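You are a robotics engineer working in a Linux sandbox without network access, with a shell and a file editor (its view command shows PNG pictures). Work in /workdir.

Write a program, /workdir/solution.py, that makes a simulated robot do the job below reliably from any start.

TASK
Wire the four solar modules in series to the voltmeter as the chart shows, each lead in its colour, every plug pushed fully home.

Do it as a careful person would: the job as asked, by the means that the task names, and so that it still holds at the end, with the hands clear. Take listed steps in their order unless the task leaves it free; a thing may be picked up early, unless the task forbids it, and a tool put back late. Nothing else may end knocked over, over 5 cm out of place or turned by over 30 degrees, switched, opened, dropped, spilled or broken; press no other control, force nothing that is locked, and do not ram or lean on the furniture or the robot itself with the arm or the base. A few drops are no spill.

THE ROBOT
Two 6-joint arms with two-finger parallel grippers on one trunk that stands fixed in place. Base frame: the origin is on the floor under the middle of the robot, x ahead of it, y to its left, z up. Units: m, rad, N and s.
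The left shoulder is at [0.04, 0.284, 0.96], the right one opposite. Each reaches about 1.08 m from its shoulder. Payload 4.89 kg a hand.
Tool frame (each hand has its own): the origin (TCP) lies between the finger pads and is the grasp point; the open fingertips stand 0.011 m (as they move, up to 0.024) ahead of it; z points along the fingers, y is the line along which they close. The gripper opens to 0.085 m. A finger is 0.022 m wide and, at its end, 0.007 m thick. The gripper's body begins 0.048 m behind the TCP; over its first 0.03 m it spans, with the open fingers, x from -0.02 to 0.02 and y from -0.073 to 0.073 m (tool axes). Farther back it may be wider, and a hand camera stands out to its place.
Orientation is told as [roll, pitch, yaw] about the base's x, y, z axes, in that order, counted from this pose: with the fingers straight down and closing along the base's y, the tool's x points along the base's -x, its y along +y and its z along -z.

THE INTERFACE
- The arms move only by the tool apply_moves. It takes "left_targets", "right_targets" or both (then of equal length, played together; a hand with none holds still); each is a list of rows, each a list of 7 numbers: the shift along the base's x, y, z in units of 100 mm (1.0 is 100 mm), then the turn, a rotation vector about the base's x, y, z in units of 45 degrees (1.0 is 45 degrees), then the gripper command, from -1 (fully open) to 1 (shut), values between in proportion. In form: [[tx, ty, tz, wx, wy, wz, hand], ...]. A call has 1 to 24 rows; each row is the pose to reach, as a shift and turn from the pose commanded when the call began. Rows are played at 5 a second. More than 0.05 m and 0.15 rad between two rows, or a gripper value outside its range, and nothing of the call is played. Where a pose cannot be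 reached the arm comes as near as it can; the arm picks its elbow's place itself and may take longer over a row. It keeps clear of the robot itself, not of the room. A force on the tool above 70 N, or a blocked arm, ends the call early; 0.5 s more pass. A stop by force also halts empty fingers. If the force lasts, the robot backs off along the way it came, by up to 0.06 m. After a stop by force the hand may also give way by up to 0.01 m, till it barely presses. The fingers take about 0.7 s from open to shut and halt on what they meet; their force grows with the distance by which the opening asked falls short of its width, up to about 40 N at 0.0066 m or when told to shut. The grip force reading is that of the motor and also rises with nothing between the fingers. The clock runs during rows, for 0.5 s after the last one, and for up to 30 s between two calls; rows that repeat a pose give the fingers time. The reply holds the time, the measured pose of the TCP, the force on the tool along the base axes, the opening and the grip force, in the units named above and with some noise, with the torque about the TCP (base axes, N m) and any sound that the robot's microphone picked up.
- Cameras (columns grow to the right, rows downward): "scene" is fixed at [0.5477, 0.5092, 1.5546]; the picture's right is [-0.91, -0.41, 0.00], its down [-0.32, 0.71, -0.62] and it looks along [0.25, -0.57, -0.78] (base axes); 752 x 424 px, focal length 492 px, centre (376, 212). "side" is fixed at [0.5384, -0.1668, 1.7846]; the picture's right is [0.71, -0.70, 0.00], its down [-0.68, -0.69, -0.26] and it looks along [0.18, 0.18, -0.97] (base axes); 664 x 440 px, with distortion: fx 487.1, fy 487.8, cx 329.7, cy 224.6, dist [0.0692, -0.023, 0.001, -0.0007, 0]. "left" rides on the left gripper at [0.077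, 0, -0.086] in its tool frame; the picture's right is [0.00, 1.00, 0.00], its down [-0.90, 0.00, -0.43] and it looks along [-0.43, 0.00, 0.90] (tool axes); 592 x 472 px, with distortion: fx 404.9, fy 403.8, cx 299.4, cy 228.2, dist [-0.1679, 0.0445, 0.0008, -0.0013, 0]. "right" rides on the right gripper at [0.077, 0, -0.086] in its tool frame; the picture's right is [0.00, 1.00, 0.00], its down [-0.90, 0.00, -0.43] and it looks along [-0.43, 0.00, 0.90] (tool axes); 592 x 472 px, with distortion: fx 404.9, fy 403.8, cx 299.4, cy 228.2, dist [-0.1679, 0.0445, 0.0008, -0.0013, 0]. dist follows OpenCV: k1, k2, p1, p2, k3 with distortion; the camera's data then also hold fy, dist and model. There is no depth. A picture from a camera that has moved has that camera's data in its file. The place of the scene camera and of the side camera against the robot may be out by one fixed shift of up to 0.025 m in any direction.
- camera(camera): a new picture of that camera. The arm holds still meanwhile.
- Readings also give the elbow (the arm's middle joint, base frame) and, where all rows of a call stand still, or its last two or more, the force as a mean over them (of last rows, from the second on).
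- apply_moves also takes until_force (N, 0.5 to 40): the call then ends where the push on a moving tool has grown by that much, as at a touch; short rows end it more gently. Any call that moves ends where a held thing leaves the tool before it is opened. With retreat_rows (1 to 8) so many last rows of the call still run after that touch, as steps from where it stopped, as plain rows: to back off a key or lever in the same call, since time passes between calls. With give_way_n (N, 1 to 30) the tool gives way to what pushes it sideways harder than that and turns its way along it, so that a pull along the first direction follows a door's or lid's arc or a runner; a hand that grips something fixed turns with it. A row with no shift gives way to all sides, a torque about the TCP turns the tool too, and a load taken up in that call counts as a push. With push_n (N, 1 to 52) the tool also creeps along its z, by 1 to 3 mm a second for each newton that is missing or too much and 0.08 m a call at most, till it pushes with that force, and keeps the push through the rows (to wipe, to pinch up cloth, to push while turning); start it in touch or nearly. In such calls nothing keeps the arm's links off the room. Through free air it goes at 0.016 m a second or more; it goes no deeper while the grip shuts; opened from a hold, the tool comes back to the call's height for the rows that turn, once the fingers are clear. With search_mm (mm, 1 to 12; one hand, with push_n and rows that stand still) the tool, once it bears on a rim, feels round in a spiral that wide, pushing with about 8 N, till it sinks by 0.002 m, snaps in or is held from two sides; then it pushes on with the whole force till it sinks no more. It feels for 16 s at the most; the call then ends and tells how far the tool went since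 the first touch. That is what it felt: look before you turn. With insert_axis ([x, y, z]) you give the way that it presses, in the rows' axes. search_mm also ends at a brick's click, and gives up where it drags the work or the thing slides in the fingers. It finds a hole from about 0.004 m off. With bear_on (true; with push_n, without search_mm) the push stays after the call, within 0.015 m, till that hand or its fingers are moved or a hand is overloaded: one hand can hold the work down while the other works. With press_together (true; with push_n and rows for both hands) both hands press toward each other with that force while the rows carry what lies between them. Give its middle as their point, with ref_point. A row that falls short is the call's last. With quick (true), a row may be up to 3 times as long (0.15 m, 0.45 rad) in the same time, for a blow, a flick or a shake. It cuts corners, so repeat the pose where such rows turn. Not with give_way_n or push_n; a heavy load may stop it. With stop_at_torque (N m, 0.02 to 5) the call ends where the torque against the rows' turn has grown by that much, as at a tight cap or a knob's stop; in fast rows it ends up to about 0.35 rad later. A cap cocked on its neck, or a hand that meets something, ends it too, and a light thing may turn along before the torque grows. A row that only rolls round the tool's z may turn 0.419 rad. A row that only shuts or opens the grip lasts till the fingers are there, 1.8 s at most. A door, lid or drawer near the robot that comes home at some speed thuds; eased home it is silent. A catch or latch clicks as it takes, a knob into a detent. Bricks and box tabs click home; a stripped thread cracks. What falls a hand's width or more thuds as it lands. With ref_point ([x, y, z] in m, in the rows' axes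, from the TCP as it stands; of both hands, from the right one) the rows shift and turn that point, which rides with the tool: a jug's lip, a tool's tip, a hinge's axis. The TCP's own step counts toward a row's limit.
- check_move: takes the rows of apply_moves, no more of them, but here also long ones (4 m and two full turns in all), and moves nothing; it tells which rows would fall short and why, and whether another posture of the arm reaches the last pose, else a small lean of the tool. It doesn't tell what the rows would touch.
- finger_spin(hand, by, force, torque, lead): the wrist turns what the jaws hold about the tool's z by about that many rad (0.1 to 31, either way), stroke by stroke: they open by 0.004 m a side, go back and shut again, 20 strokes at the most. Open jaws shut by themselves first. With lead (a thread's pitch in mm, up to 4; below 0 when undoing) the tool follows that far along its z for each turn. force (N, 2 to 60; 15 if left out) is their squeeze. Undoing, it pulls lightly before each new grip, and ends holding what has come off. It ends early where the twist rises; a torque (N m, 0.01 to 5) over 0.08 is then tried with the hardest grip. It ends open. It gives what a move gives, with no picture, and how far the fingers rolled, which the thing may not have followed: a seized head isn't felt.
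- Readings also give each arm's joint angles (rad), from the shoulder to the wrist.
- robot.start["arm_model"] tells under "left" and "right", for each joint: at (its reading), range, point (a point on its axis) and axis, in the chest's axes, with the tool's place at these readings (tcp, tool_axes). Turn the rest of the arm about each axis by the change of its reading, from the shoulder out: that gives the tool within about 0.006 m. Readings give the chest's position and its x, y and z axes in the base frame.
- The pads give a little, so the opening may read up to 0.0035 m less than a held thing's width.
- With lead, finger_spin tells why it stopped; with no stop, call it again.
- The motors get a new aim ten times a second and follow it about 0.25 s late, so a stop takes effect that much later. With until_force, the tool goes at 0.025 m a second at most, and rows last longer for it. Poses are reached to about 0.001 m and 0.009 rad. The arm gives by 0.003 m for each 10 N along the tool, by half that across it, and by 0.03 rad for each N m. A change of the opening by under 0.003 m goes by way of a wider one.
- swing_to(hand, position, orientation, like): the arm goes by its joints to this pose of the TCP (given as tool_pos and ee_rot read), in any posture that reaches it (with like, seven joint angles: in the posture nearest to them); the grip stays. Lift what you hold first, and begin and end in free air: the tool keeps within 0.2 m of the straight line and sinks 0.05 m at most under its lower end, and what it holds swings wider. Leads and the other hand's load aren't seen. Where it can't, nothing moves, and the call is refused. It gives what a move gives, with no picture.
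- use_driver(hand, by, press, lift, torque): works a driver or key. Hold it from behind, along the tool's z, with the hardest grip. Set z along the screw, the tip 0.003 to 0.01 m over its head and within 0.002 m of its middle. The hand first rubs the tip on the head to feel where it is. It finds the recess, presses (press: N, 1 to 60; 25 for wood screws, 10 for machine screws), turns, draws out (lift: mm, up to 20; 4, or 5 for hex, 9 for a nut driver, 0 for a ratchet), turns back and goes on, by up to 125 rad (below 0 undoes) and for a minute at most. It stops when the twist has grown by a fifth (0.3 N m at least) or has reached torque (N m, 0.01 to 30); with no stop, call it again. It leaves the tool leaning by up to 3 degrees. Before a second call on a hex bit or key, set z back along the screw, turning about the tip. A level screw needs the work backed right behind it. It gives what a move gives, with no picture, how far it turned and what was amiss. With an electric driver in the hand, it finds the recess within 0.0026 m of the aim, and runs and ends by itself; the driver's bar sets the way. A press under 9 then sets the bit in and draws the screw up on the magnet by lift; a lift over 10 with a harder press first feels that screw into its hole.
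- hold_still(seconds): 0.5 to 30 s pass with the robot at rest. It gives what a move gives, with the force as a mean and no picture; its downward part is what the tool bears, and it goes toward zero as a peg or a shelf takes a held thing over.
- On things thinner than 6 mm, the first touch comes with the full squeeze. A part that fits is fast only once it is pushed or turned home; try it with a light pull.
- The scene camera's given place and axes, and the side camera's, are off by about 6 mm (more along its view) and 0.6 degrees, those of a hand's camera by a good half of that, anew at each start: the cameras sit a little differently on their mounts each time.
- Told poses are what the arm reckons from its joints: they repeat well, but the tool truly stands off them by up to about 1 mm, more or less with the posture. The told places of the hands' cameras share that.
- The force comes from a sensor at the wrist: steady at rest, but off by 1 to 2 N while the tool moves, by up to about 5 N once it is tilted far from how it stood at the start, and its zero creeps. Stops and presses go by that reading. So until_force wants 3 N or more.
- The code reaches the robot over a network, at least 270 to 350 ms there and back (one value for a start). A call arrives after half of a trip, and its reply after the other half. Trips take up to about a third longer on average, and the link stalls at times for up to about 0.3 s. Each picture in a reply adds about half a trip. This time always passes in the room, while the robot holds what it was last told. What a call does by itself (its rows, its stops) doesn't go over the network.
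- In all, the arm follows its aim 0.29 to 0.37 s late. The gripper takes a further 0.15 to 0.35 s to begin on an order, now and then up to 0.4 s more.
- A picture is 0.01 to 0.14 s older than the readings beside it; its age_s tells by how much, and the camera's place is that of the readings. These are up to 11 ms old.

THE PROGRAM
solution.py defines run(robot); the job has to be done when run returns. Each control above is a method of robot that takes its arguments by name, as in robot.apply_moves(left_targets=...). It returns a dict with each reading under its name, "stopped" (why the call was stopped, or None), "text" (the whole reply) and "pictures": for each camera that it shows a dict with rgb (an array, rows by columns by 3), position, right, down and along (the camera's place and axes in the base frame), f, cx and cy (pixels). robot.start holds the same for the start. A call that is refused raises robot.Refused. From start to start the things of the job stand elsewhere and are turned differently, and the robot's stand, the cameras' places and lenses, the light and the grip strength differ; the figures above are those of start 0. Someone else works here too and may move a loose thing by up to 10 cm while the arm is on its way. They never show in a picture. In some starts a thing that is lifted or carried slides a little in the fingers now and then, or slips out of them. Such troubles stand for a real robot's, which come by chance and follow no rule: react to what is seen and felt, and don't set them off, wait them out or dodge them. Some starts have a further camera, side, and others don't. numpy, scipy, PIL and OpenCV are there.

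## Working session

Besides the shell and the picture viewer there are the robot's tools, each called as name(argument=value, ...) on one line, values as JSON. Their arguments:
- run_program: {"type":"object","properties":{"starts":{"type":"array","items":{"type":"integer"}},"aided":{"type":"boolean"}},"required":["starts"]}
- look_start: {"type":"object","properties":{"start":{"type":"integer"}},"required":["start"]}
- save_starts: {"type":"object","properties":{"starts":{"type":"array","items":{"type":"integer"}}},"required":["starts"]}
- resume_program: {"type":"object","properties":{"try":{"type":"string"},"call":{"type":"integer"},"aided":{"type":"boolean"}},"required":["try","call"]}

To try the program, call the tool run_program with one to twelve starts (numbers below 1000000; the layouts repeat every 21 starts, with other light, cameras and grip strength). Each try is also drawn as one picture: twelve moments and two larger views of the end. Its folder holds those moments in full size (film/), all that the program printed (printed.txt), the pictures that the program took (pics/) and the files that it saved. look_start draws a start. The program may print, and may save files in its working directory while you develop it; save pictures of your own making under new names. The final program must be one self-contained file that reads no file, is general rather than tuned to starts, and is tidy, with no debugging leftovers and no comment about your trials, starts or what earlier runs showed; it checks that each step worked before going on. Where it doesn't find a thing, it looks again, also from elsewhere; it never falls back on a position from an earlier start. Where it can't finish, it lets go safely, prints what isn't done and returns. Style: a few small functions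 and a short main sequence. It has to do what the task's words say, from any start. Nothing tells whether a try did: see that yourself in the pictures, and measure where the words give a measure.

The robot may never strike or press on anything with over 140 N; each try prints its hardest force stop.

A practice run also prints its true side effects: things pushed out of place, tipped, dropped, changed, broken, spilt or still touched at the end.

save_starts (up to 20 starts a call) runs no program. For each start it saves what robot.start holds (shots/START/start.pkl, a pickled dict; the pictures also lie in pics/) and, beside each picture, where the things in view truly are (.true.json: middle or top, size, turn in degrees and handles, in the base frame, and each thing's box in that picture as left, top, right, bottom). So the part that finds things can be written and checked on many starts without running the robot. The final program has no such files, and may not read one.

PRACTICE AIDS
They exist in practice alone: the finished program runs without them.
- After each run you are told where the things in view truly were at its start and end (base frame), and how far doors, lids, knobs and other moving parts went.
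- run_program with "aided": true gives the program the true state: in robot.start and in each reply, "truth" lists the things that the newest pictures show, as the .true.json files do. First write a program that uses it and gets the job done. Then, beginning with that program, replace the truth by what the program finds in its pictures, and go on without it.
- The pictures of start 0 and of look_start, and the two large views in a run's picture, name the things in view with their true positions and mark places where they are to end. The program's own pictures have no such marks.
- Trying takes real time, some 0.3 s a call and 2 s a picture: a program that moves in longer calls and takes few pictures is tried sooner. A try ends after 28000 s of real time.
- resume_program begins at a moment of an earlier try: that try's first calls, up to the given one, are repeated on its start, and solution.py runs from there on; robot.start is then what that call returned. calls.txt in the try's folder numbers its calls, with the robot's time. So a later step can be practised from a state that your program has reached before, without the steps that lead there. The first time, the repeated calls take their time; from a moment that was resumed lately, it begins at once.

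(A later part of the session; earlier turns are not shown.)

View /workdir/tmp/m0.png

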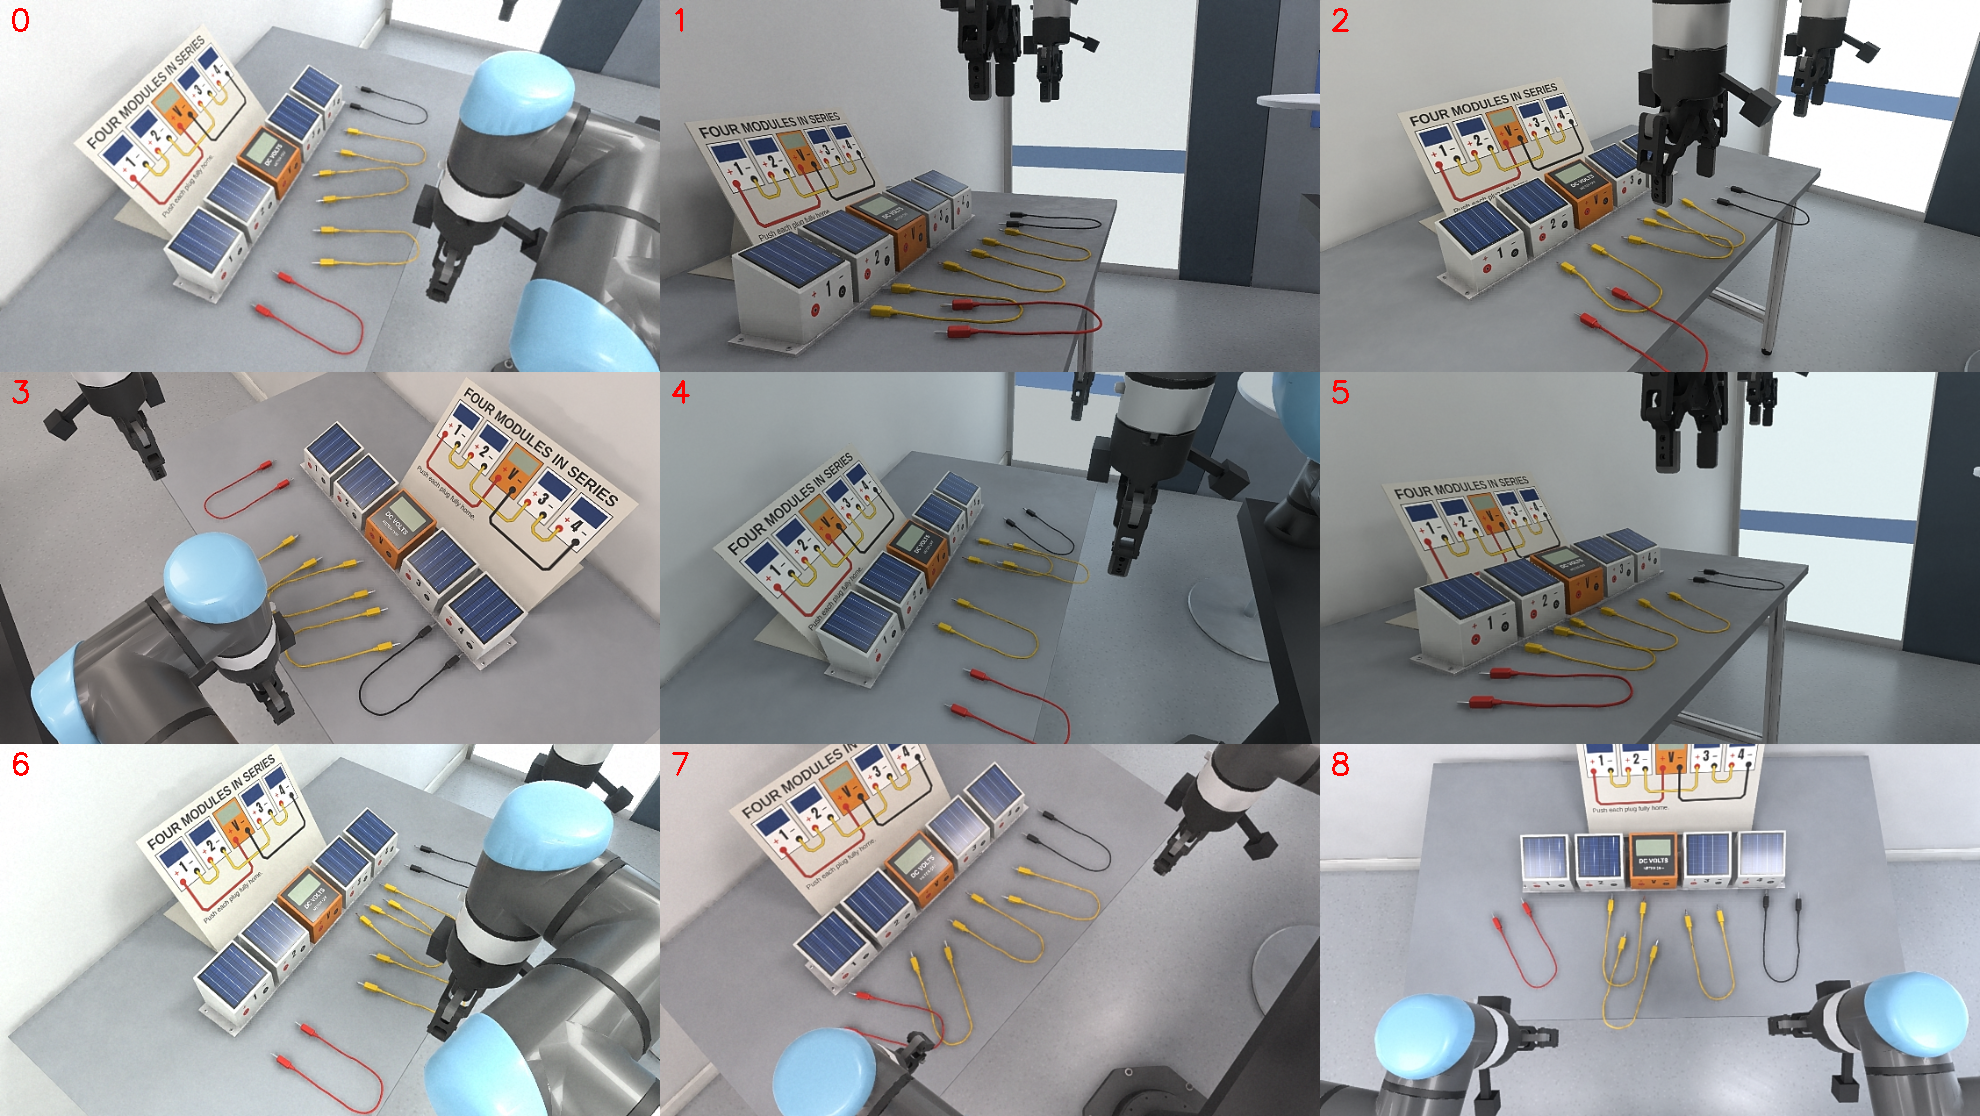

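View /workdir/tmp/m9.png

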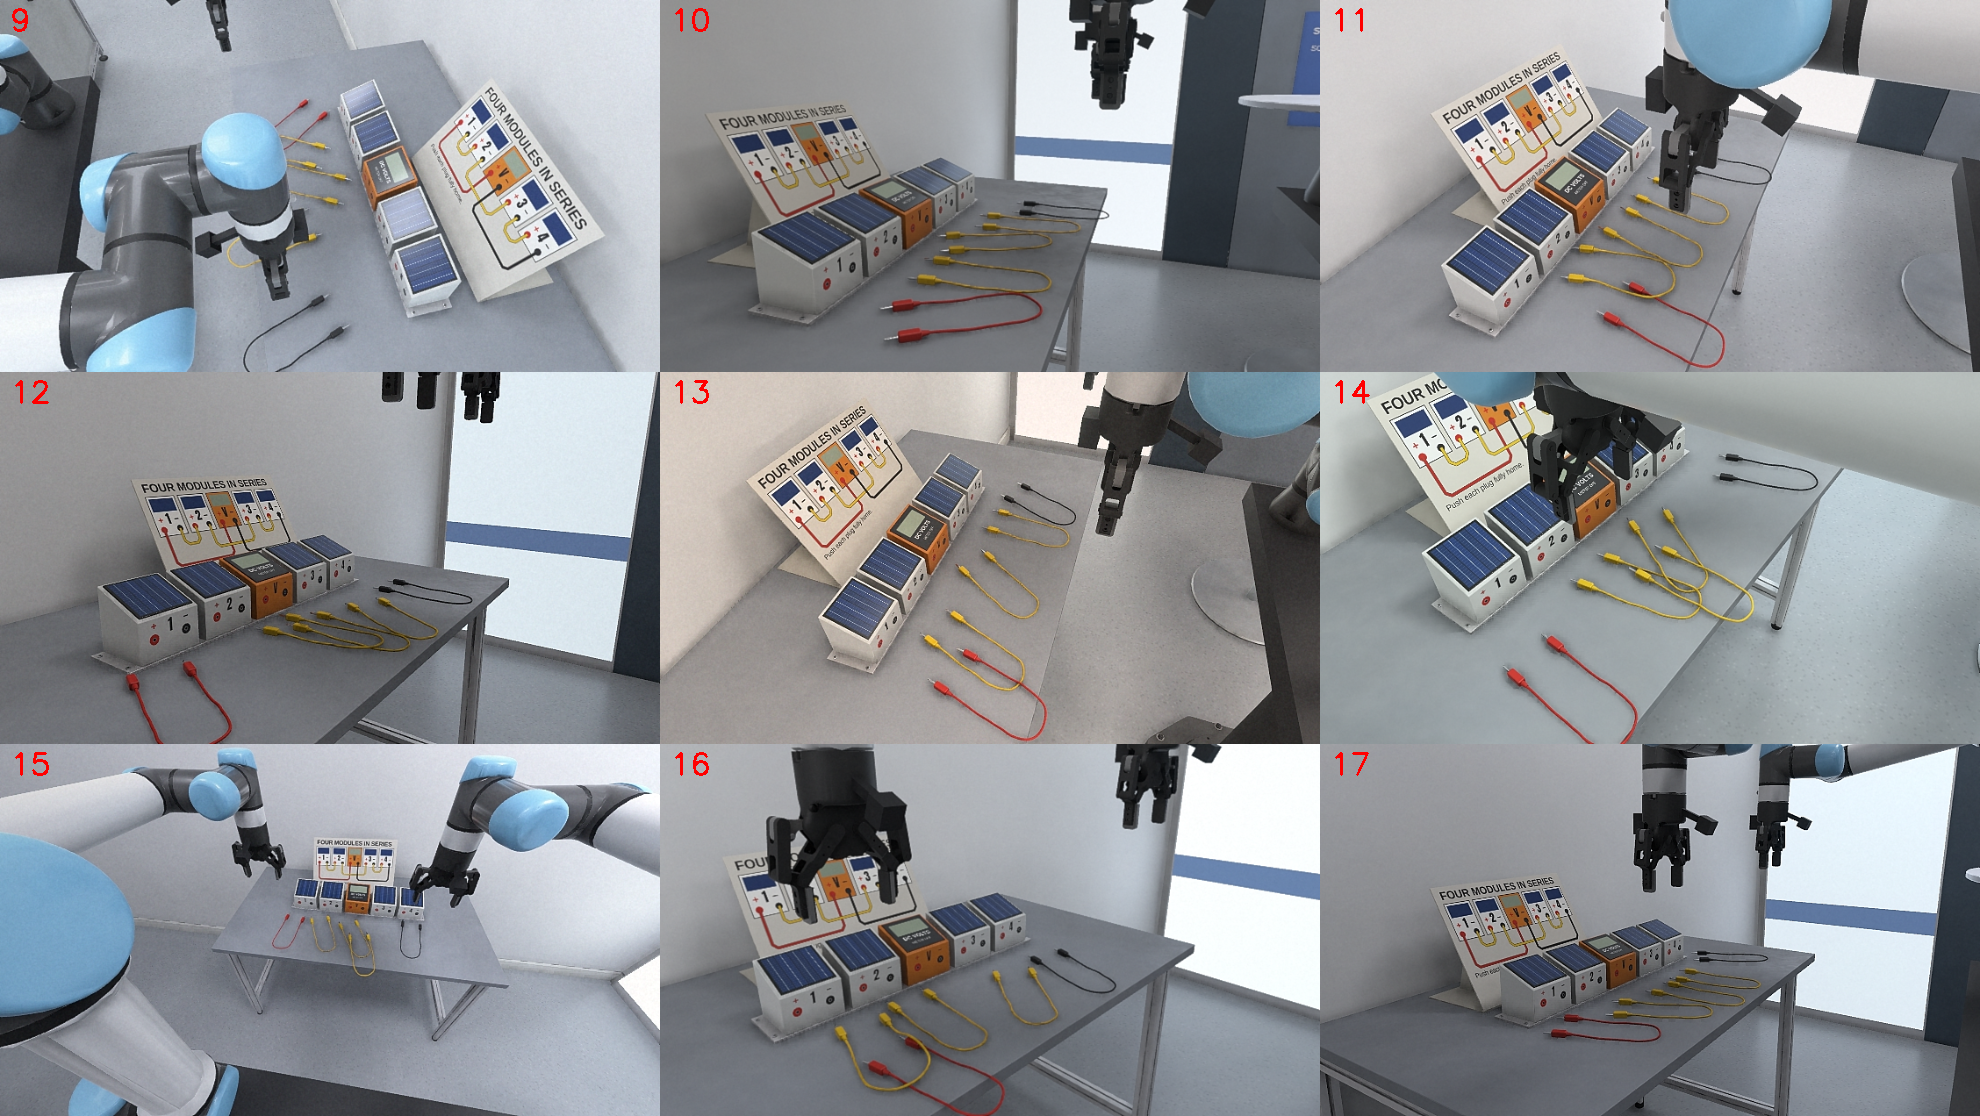

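View /workdir/tmp/m18.png

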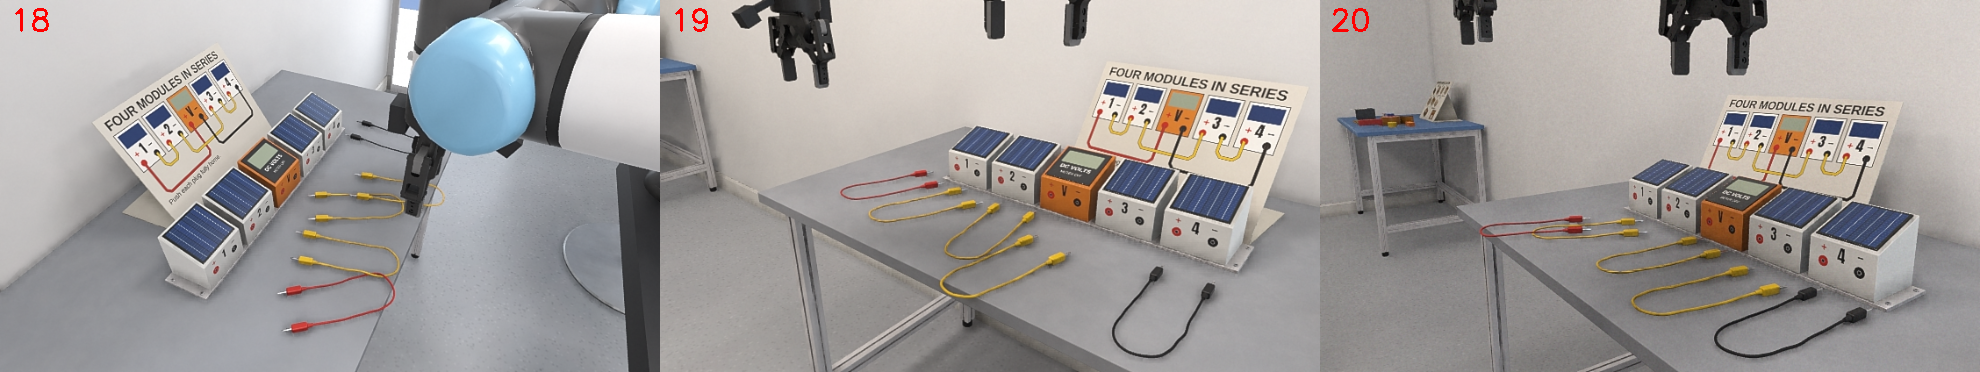

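```bash
cd /workdir; cat > tmp/mont2.py <<'E'
import pickle, numpy as np, cv2, json
ims=[]
for s in [1,4,6,12,14,16]:
    d=pickle.load(open(f'shots/{s}/start.pkl','rb'))
    for c in ['right','left']:
        im=d['pictures'][c]['rgb'][:,:,::-1].copy()
        cv2.putText(im,str(s)+c,(10,30),0,1,(0,0,255),2)
        ims.append(im)
cv2.imwrite(f'tmp/m.png',cv2.resize(np.vstack([np.hstack(ims[i:i+4]) for i in range(0,len(ims),4)]),None,fx=.8,fy=.8,interpolation=cv2.INTER_AREA))
d=pickle.load(open(f'shots/19/start.pkl','rb'))
cv2.imwrite('tmp/z.png',cv2.resize(d['pictures']['scene']['rgb'][50:420,300:740,::-1],None,fx=3,fy=3,interpolation=cv2.INTER_CUBIC))
E
python3 tmp/mont2.py
```

```text
(no output)
```

View /workdir/tmp/m.png

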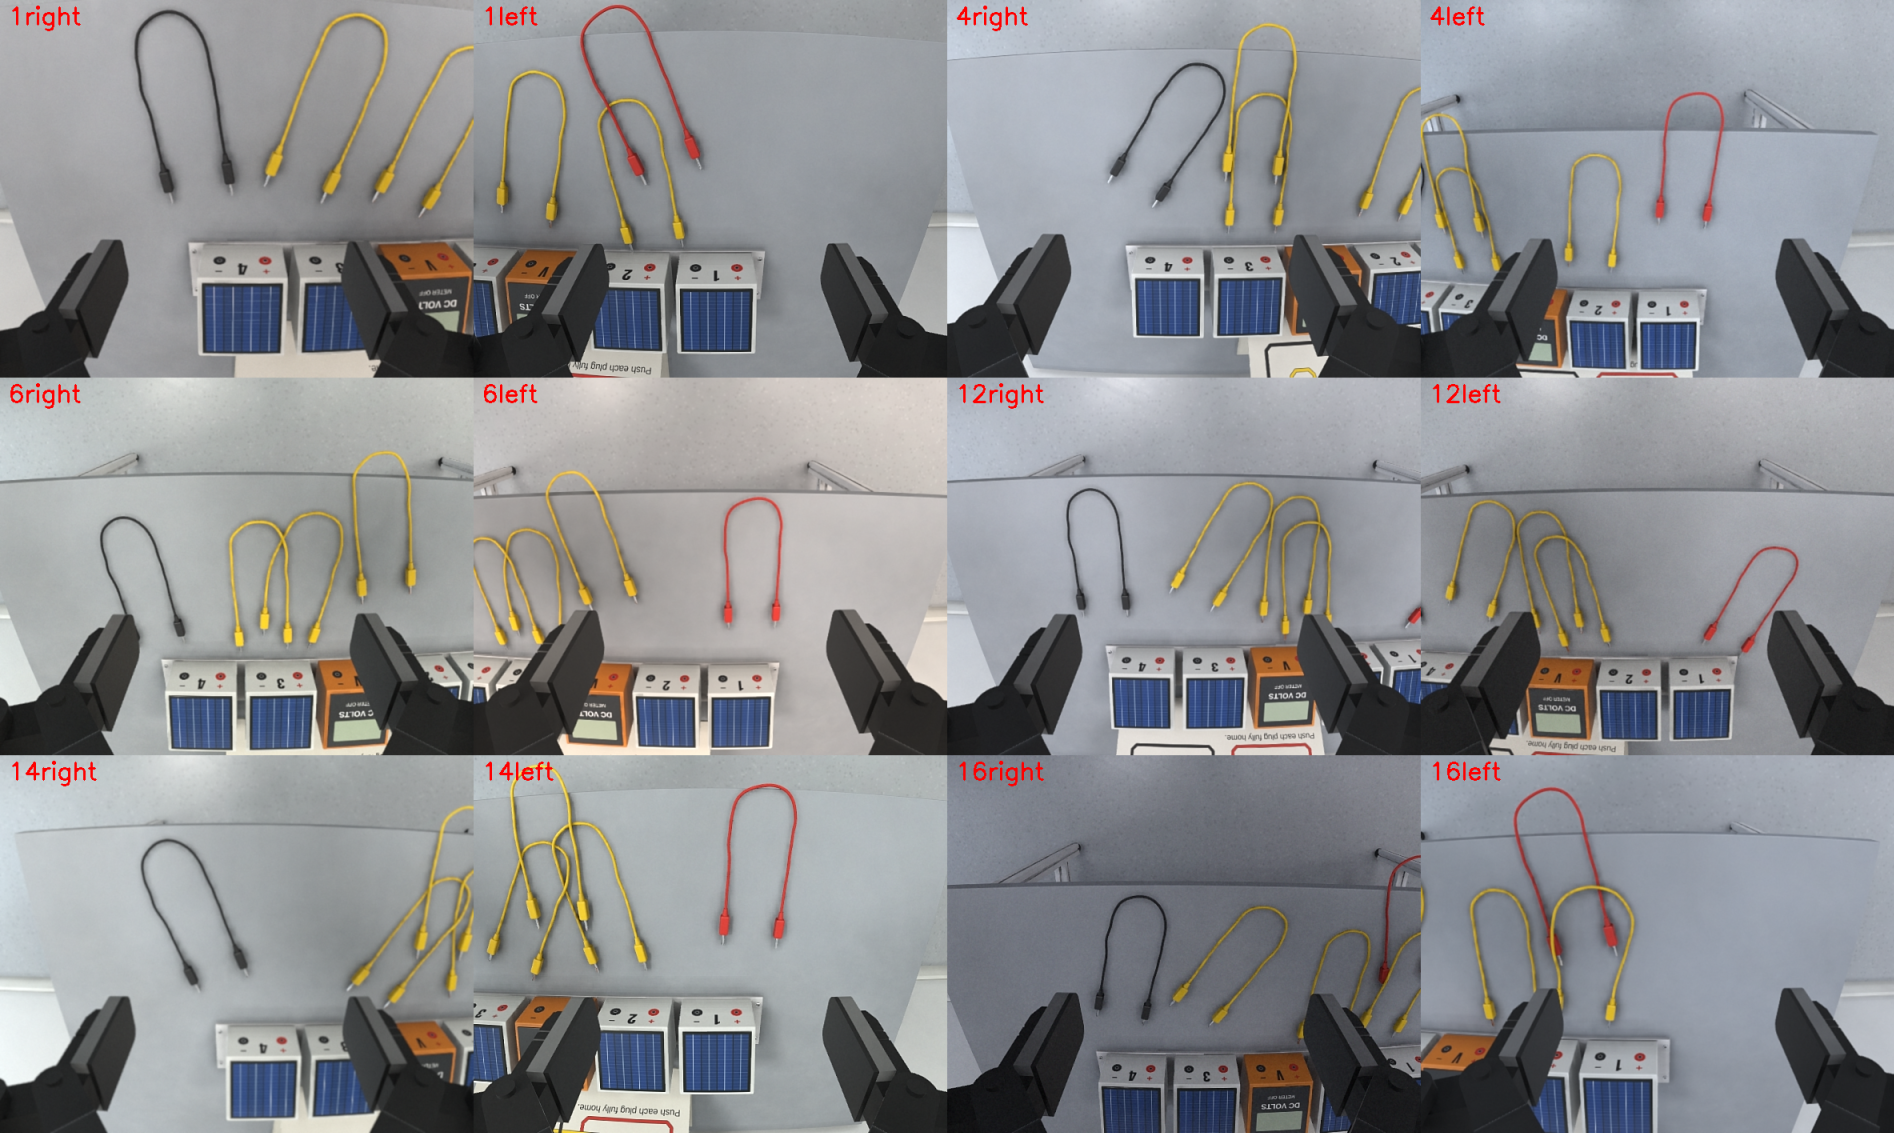

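View /workdir/tmp/z.png

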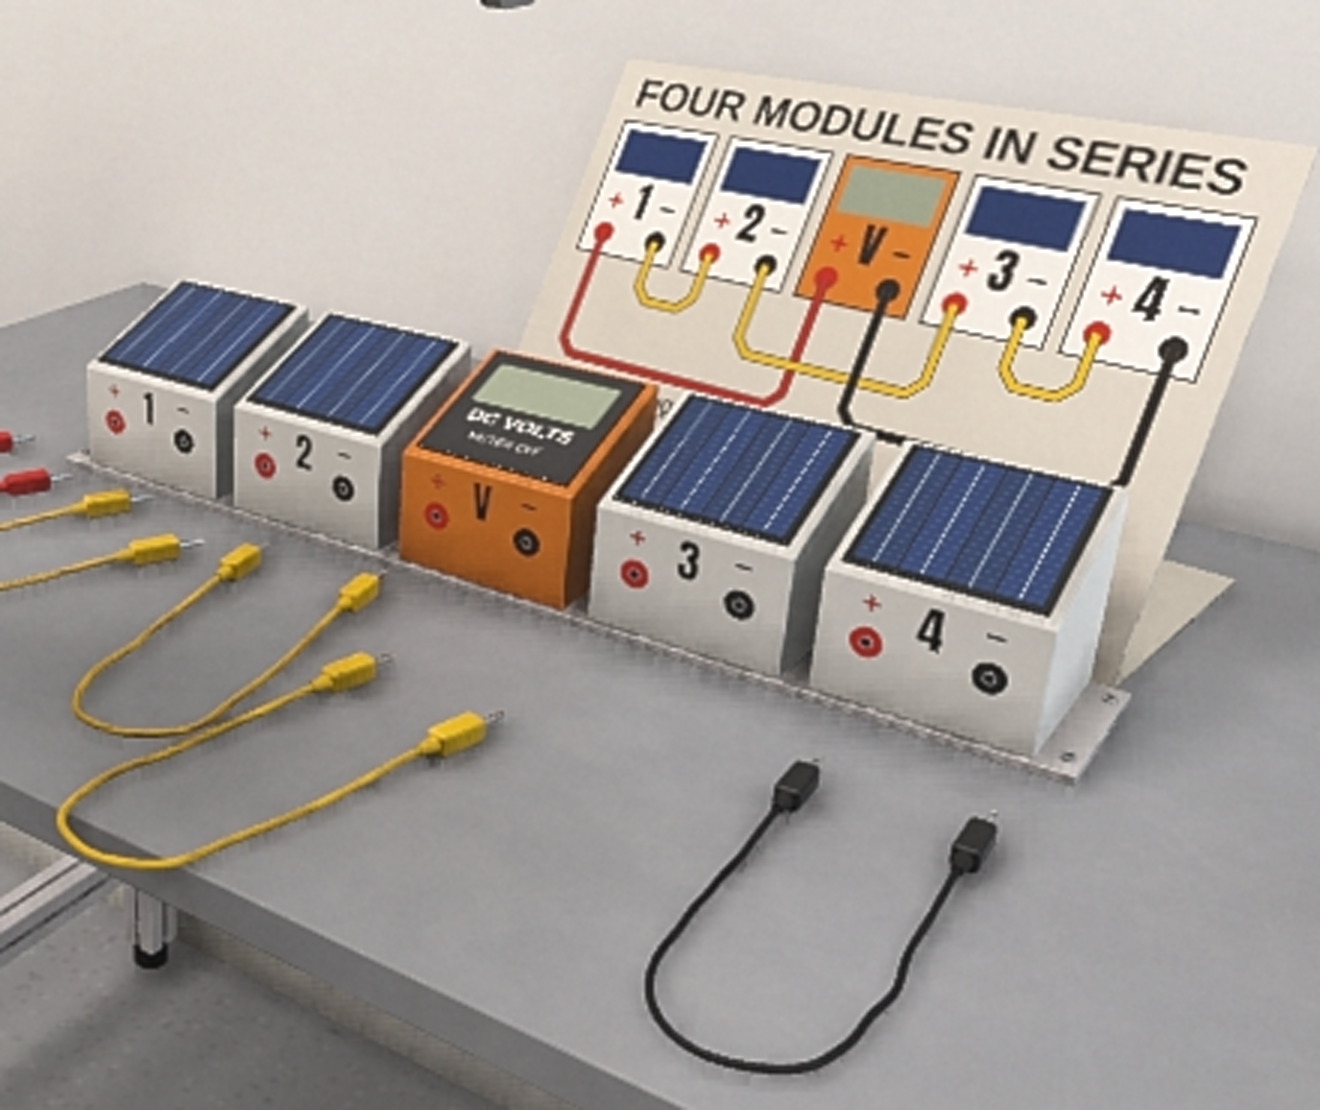

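```bash
cd /workdir; mkdir -p dev; cat > dev/lib0.py <<'E'
import numpy as np, cv2, pickle, time
from scipy.spatial.transform import Rotation as Rot
R0=np.diag([-1.,1,-1])
def orient(yaw=0,tilt=0,roll=0):
    return Rot.from_euler('xyz',[roll,-tilt,yaw],degrees=True).as_matrix()@R0
def gcmd(w): return float(np.clip(1-2*w/0.085,-1,1))
class Arm:
    def __init__(s,robot,name):
        s.r=robot; s.n=name; s.g=gcmd(robot.start[name+'_opening']); s.read(robot.start)
    def read(s,rep):
        s.rep=rep
        s.p=np.array(rep[s.n+'_tool_pos']); s.R=Rot.from_euler('xyz',rep[s.n+'_ee_rot']).as_matrix()@R0
        s.f=np.array(rep[s.n+'_ft_force']); s.w=rep[s.n+'_opening']
    def rows(s,way,step=0.04,turn=0.13):
        rows=[]; p0,Ra=s.p,s.R
        for p,R in way:
            p=np.array(p,float)
            rv=Rot.from_matrix(R@Ra.T).as_rotvec()
            n=int(max(1,np.ceil(np.linalg.norm(p-p0)/step),np.ceil(np.linalg.norm(rv)/turn)))
            for i in range(1,n+1):
                Ri=Rot.from_rotvec(rv*i/n).as_matrix()@Ra
                rows.append((p0+(p-p0)*i/n,Ri))
            p0,Ra=p,R
        return rows
    def go(s,*way,w=None,step=0.04,hold=0,**kw):
        if w is not None: s.g=gcmd(w)
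        rows=s.rows(way,step); rows+=[rows[-1]]*hold
        pb,Rb=s.p,s.R
        while rows:
            part,rows=rows[:24],rows[24:]
            t=[[*((p-pb)*10).tolist(),*(Rot.from_matrix(R@Rb.T).as_rotvec()/(np.pi/4)).tolist(),s.g] for p,R in part]
            s.read(s.r.apply_moves(**{s.n+'_targets':t},**kw))
            pb,Rb=part[-1]
            if s.rep['stopped']: print('stopped',s.rep['stopped']); break
        return s.rep
    def grip(s,w,n=1):
        s.g=gcmd(w)
        s.read(s.r.apply_moves(**{s.n+'_targets':[[0]*6+[s.g]]*n}))
    def look(s,cam=None):
        rep=s.r.camera(camera=cam or s.n)
        LOG.append((s.n,cam or s.n,{k:v for k,v in s.rep.items() if k!='pictures'},rep))
        return rep
LOG=[]
def dump(): pickle.dump(LOG,open('log.pkl','wb'))
E
cat > dev/e1.py <<'E'
def run(robot):
    L,R=Arm(robot,'left'),Arm(robot,'right')
    t0=time.time()
    print(robot.start.keys())
    rep=L.go(([0.78,0.15,0.92],orient(0,25)))
    print(rep['text'],rep.keys(),list(rep['pictures']),time.time()-t0)
    rep=L.look(); print(rep['text'],rep.keys(),time.time()-t0)
    for p,y,t in [([0.84,0.15,0.83],0,25),([0.84,0.15,0.83],-30,25),([0.84,0.05,0.83],30,25),([0.84,0.1,0.83],0,45),([0.84,0.1,0.83],0,0),([0.88,0.15,0.80],0,20),([0.81,0.27,0.79],0,0),([0.85,0.27,0.79],0,-20),([0.78,0.2,0.95],0,0)]:
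        L.go((p,orient(y,t))); L.look(); print(p,y,t,L.p,L.rep['left_ee_rot'],L.f,L.rep['t'],time.time()-t0)
    L.look('scene');L.look('side')
    L.grip(0.03); L.look(); print(L.w)
    L.grip(0.013); L.look(); print(L.w)
    L.grip(0.0); L.look(); print(L.w)
    L.go(([0.55,0.35,1.0],orient(0,0)))
    for p,y,t in [([0.78,-0.2,0.92],0,25),([0.84,-0.2,0.83],0,25),([0.84,-0.15,0.83],-30,25),([0.84,-0.25,0.83],30,25),([0.84,-0.2,0.83],0,45),([0.84,-0.2,0.83],0,0),([0.78,-0.2,0.95],0,0)]:
        R.go((p,orient(y,t))); R.look(); print(p,y,t,R.p,R.rep['right_ee_rot'],R.f,R.rep['t'],time.time()-t0)
    dump()
E
cat dev/lib0.py dev/e1.py > solution.py
```

```text
(no output)
```

run_program(starts=[0], aided=true)

```text
start 0: the program ran to its end; ended at 54 s after 43 calls; force stops 0; side effects: none; picture: runs/003_start0/film.png
truly, at the start (base frame, m): red lead middle [0.682, 0.244, 0.743]; red plug middle [0.806, 0.274, 0.746], turned -95.0 degrees; red plug middle [0.8, 0.194, 0.746], turned -95.0 degrees; yellow lead middle [0.64, 0.044, 0.743]; yellow plug middle [0.735, 0.13, 0.746], turned -66.0 degrees; yellow plug middle [0.767, 0.056, 0.746], turned -66.0 degrees; yellow lead middle [0.716, -0.122, 0.743]; yellow plug middle [0.797, -0.023, 0.746], turned -58.0 degrees; yellow plug middle [0.84, -0.091, 0.746], turned -58.0 degrees; yellow lead middle [0.707, -0.237, 0.743]; yellow plug middle [0.819, -0.176, 0.746], turned -80.0 degrees; yellow plug middle [0.833, -0.254, 0.746], turned -80.0 degrees; black lead middle [0.744, -0.39, 0.743]; black plug middle [0.865, -0.351, 0.746], turned -91.0 degrees; black plug middle [0.864, -0.431, 0.746], turned -91.0 degrees
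truly, at the end (base frame, m): red lead middle [0.682, 0.244, 0.743]; red plug middle [0.806, 0.274, 0.746], turned -95.0 degrees; red plug middle [0.8, 0.194, 0.746], turned -95.0 degrees; yellow lead middle [0.64, 0.044, 0.743]; yellow plug middle [0.735, 0.13, 0.746], turned -66.0 degrees; yellow plug middle [0.767, 0.056, 0.746], turned -66.0 degrees; yellow lead middle [0.716, -0.122, 0.743]; yellow plug middle [0.797, -0.023, 0.746], turned -58.0 degrees; yellow plug middle [0.84, -0.091, 0.746], turned -58.0 degrees; yellow lead middle [0.707, -0.237, 0.743]; yellow plug middle [0.819, -0.176, 0.746], turned -80.0 degrees; yellow plug middle [0.833, -0.254, 0.746], turned -80.0 degrees; black lead middle [0.744, -0.39, 0.743]; black plug middle [0.865, -0.351, 0.746], turned -91.0 degrees; black plug middle [0.864, -0.431, 0.746], turned -91.0 degrees; wiring chart middle [1.134, 0.009, 0.873], turned -88.0 degrees
ints allow a turn about the tool's z of: [3.142, -2.793]
chest position: [0.0002, -0.0001, 0.96]
chest axes: [[1.0, -0.0001, -0.0001], [0.0001, 1.0, 0.0001], [0.0001, -0.0001, 1.0]] dict_keys(['stopped', 'text', 't', 'left_tool_pos', 'left_ee_rot', 'left_ft_force', 'left_wrist_torque', 'left_opening', 'left_grip_force', 'left_joint angles', 'left_elbow', 'right_tool_pos', 'right_ee_rot', 'right_ft_force', 'right_wrist_torque', 'right_opening', 'right_grip_force', 'right_joint angles', 'right_elbow', "left joints allow a turn about the tool's z of", 'chest position', 'chest axes', 'truth', 'pictures']) [] 1.1746554374694824
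taken dict_keys(['stopped', 'text', 'taken', 'truth', 'pictures']) 2.0965447425842285
[0.84, 0.15, 0.83] 0 25 [0.8401 0.1497 0.8306] [0.003, -0.44, -0.007] [-1.   0.3  0.3] 4.6 3.9077863693237305
[0.84, 0.15, 0.83] -30 25 [0.8399 0.1497 0.8295] [-0.002, -0.44, -0.518] [-0.7 -0.5 -0.9] 7.0 5.694554090499878
[0.84, 0.05, 0.83] 30 25 [0.8401 0.0503 0.8297] [0.0, -0.438, 0.52] [-0.3 -0.4  0.1] 10.2 7.837693691253662
[0.84, 0.1, 0.83] 0 45 [0.8402 0.1    0.8307] [0.002, -0.784, 0.002] [-1.1 -0.2 -1.5] 12.6 9.543149709701538
[0.84, 0.1, 0.83] 0 0 [0.8396 0.0998 0.829 ] [-0.002, -0.002, 0.0] [ 0.9  0.1 -0.1] 15.5 11.341212034225464
[0.88, 0.15, 0.8] 0 20 [0.8807 0.15   0.8009] [0.0, -0.344, -0.002] [-0.5 -0.4 -0.2] 17.5 12.778740167617798
[0.81, 0.27, 0.79] 0 0 [0.809  0.2706 0.7892] [-0.002, -0.004, 0.002] [-0.2 -0.8 -0.1] 19.7 14.39229416847229
[0.85, 0.27, 0.79] 0 -20 [0.8503 0.2691 0.7901] [0.003, 0.353, 0.002] [0.2 0.5 0.1] 21.8 15.824280977249146
[0.78, 0.2, 0.95] 0 0 [0.7804 0.2004 0.9498] [0.0, -0.001, 0.002] [-0.3  0.4 -0.7] 24.3 17.621593713760376
0.03
0.0128
0.0
[0.78, -0.2, 0.92] 0 25 [ 0.7798 -0.1994  0.9201] [0.002, -0.433, 0.002] [-0.2  0.3  0.3] 37.8 27.305354118347168
[0.84, -0.2, 0.83] 0 25 [ 0.8401 -0.2     0.8303] [-0.005, -0.44, -0.002] [-0.2  0.5  0.3] 39.9 29.128702402114868
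[0.84, -0.15, 0.83] -30 25 [ 0.8401 -0.15    0.8296] [0.004, -0.435, -0.522] [-0.4  0.2  0.2] 42.1 30.85957098007202
[0.84, -0.25, 0.83] 30 25 [ 0.8398 -0.2502  0.8303] [0.001, -0.438, 0.52] [-0.4  0.9 -0.3] 45.3 33.240331172943115
[0.84, -0.2, 0.83] 0 45 [ 0.8407 -0.2004  0.8306] [-0.005, -0.784, 0.003] [-0.1  0.8  0.1] 47.8 35.33842754364014
[0.84, -0.2, 0.83] 0 0 [ 0.8397 -0.1996  0.8291] [0.0, 0.0, 0.0] [-0.1 -0.1  0.2] 50.7 38.22053384780884
[0.78, -0.2, 0.95] 0 0 [ 0.7801 -0.1998  0.9499] [0.0, -0.001, 0.0] [0.5 0.2 0.1] 53.0 40.576263666152954
```

```bash
cd /workdir; ls runs/003_start0 runs/003_start0/pics; head -c 2500 runs/003_start0/printed.txt; cat runs/003_start0/calls.txt | head; cat > tmp/mt.py <<'E'
import sys,glob,cv2,numpy as np,os
# usage: mt.py cols scale files...
cols=int(sys.argv[1]); sc=float(sys.argv[2]); fs=sys.argv[3:]
ims=[]
for f in fs:
    im=cv2.imread(f); h,w=im.shape[:2]; k=min(592/w,472/h); im=cv2.resize(im,None,fx=k,fy=k,interpolation=cv2.INTER_AREA)
    o=np.zeros((472,592,3),np.uint8); o[:im.shape[0],:im.shape[1]]=im
    o=cv2.resize(o,None,fx=sc,fy=sc,interpolation=cv2.INTER_AREA if sc<1 else cv2.INTER_CUBIC)
    cv2.putText(o,os.path.basename(f)[:-4],(5,18),0,.6,(255,0,0),2); ims.append(o)
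while len(ims)%cols: ims.append(np.zeros_like(ims[0]))
cv2.imwrite('/workdir/tmp/m.png',np.vstack([np.hstack(ims[i:i+cols]) for i in range(0,len(ims),cols)]))
E
python3 tmp/mt.py 3 1 $(ls runs/003_start0/pics/*.png | grep -v 000_ | head -9)
```

```text
runs/003_start0:
calls.txt
film
film.png
log.pkl
pics
printed.txt
solution.py

runs/003_start0/pics:
000_left.json
000_left.png
000_right.json
000_right.png
000_scene.json
000_scene.png
000_side.json
000_side.png
002_left.json
002_left.png
004_left.json
004_left.png
007_left.json
007_left.png
009_left.json
009_left.png
012_left.json
012_left.png
014_left.json
014_left.png
016_left.json
016_left.png
019_left.json
019_left.png
021_left.json
021_left.png
024_left.json
024_left.png
025_scene.json
025_scene.png
026_side.json
026_side.png
028_left.json
028_left.png
030_left.json
030_left.png
033_left.json
033_left.png
037_right.json
037_right.png
039_right.json
039_right.png
041_right.json
041_right.png
044_right.json
044_right.png
046_right.json
046_right.png
049_right.json
049_right.png
051_right.json
051_right.png
dict_keys(['stopped', 'text', 't', 'left_tool_pos', 'left_ee_rot', 'left_ft_force', 'left_wrist_torque', 'left_opening', 'left_grip_force', 'left_joint angles', 'left_elbow', 'right_tool_pos', 'right_ee_rot', 'right_ft_force', 'right_wrist_torque', 'right_opening', 'right_grip_force', 'right_joint angles', 'right_elbow', 'chest position', 'chest axes', 'truth', 'pictures', 'arm_model'])
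t: 2.5
left_tool_pos: [0.7797, 0.1504, 0.92]
left_ee_rot: [-0.002, -0.431, 0.004]
left_ft_force: [-0.5, 0.3, -1.1]
left_wrist_torque: [-0.03, -0.12, -0.04]
left_opening: 0.0853
left_grip_force: 0.0
left_joint angles: [0.211, 0.6, 0.0, 1.539, 2.562, 1.658, 0.195]
left_elbow: [0.2929, 0.3632, 1.3111]
right_tool_pos: [0.551, -0.3107, 1.1377]
right_ee_rot: [0.0, 0.0, 0.0]
right_ft_force: [0.3, 0.0, -0.5]
right_wrist_torque: [-0.01, 0.05, -0.02]
right_opening: 0.0853
right_grip_force: 0.0
right_joint angles: [-0.051, -0.017, 0.0, 1.6, 1.585, 1.571, -0.051]
right_elbow: [0.053, -0.413, 1.3848]
left joints allow a turn about the tool's z of: [3.142, -2.793]
chest position: [0.0002, -0.0001, 0.96]
chest axes: [[1.0, -0.0001, -0.0001], [0.0001, 1.0, 0.0001], [0.0001, -0.0001, 1.0]] dict_keys(['stopped', 'text', 't', 'left_tool_pos', 'left_ee_rot', 'left_ft_force', 'left_wrist_torque', 'left_opening', 'left_grip_force', 'left_joint angles', 'left_elbow', 'right_tool_pos', 'right_ee_rot', 'right_ft_force', 'right_wrist_torque', 'right_opening', 'right_grip_force', 'right_joint angles', 'right_elbow', "left joints allow a turn about the tool's z of", 'chest position', 'chest axes', 'truth', 'pictures']) [] 1.1746554374694824
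taken dict_keys(['stopped', 'text', 'taken', 'truth', 'pictures']) 2.0965447425842285
[0.84, 0.15, 0.83] 0 25 [0.8401 0.1497 0.8306] [0.003, -0.44, -0.007] [-1.   0.3  0.3] 4.6 3.9077863693237305
[0.84, 0.15, 0.83] -30 25 [0.8399 0.1497 0.8295] [-0.002, -0.44, -0.518] [-0.7 -0.5 -0.9] 7.0 5.694554090499878
[0.84, 0.05, 0.83] 30 25 [0.8401 0.0503 0.8297] [0.0, -0.438, 0.52] [-0.3 -0.4  0.1] 10.2 7.837693691253662
[0.84, 0.1, 0.83] 0 45 [0.8402 0.1    0.8307] [0.002, -0.784, 0.002] [-1.1 -0.2 -1.5] 12.6 9.543149709701538
[0.84, 0.1, 0.83] 0 0 [0.8396 0.0998 0.829 ] [-0.002, -0.002, 0.0] [ 0.9  0.1 -0.1] 15.5 11.341212034225464
[0.88, 0.15, 0.8] 0 20 [0.8807 0.15   0.8009] [0.0, -0.344, -0.002] [-0.5 -0.4 -0.2] 17.5 12.778740167617798
[0.81, 0.27, 0.79] 0 0 [0.809  0.2706 0.7892] [-0.002, -0.004, 0.002] [-0.2 -0.8 -0.1] 19.7 14.39229416847229
[0.85, 0.27, 0.79] 0 -20 1 2.5 s apply_moves
2 2.9 s camera
3 4.6 s apply_moves
4 4.9 s camera
5 7.0 s apply_moves
6 7.3 s camera
7 10.2 s apply_moves
8 10.5 s camera
9 12.6 s apply_moves
10 12.9 s camera
```

View /workdir/tmp/m.png

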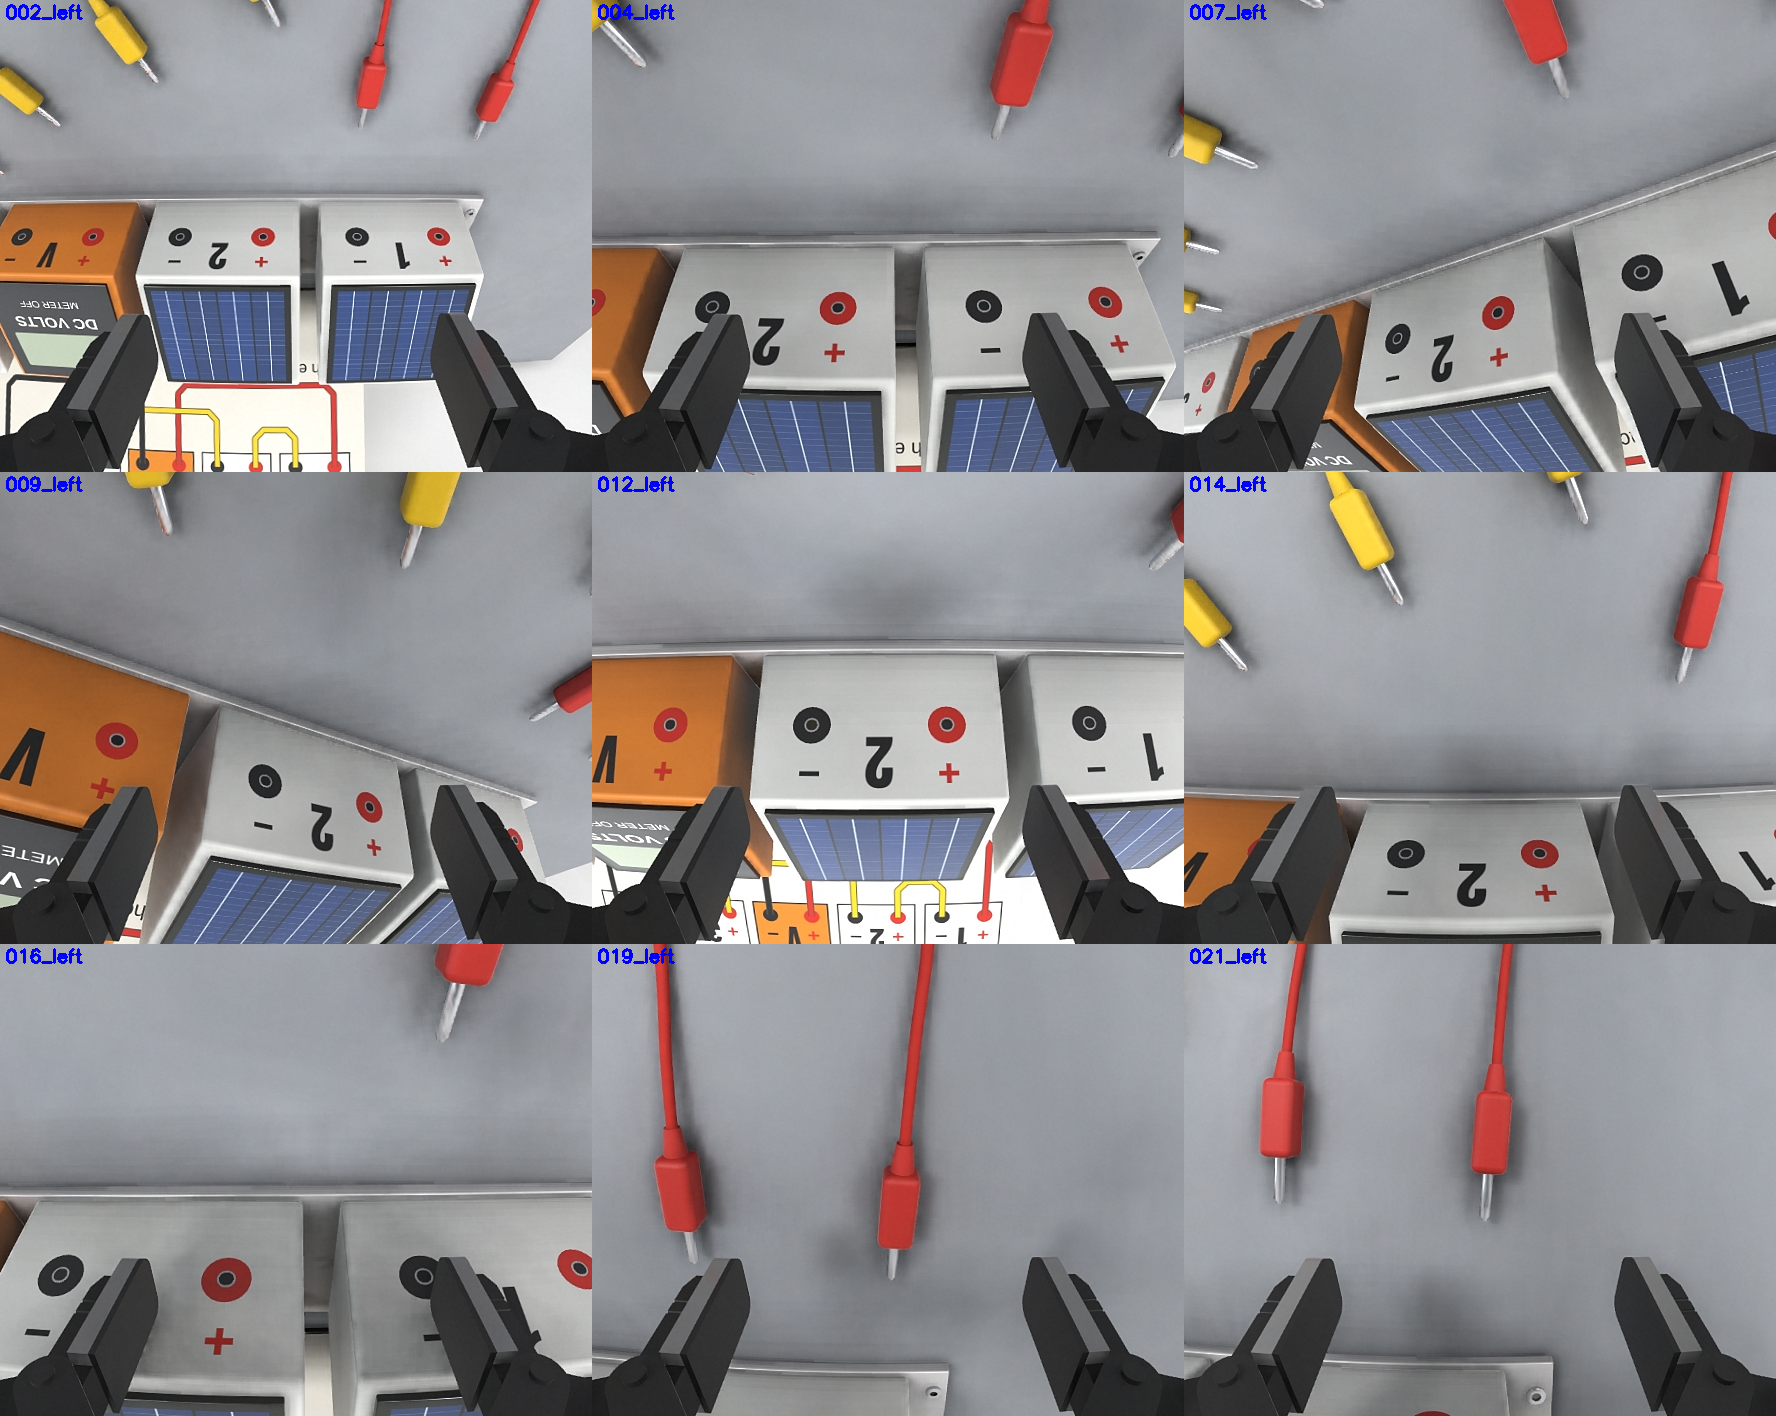

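```bash
cd /workdir; python3 tmp/mt.py 3 0.9 $(ls runs/003_start0/pics/*.png | grep -v 000_ | tail -n +10 | head -6)
```

```text
(no output)
```

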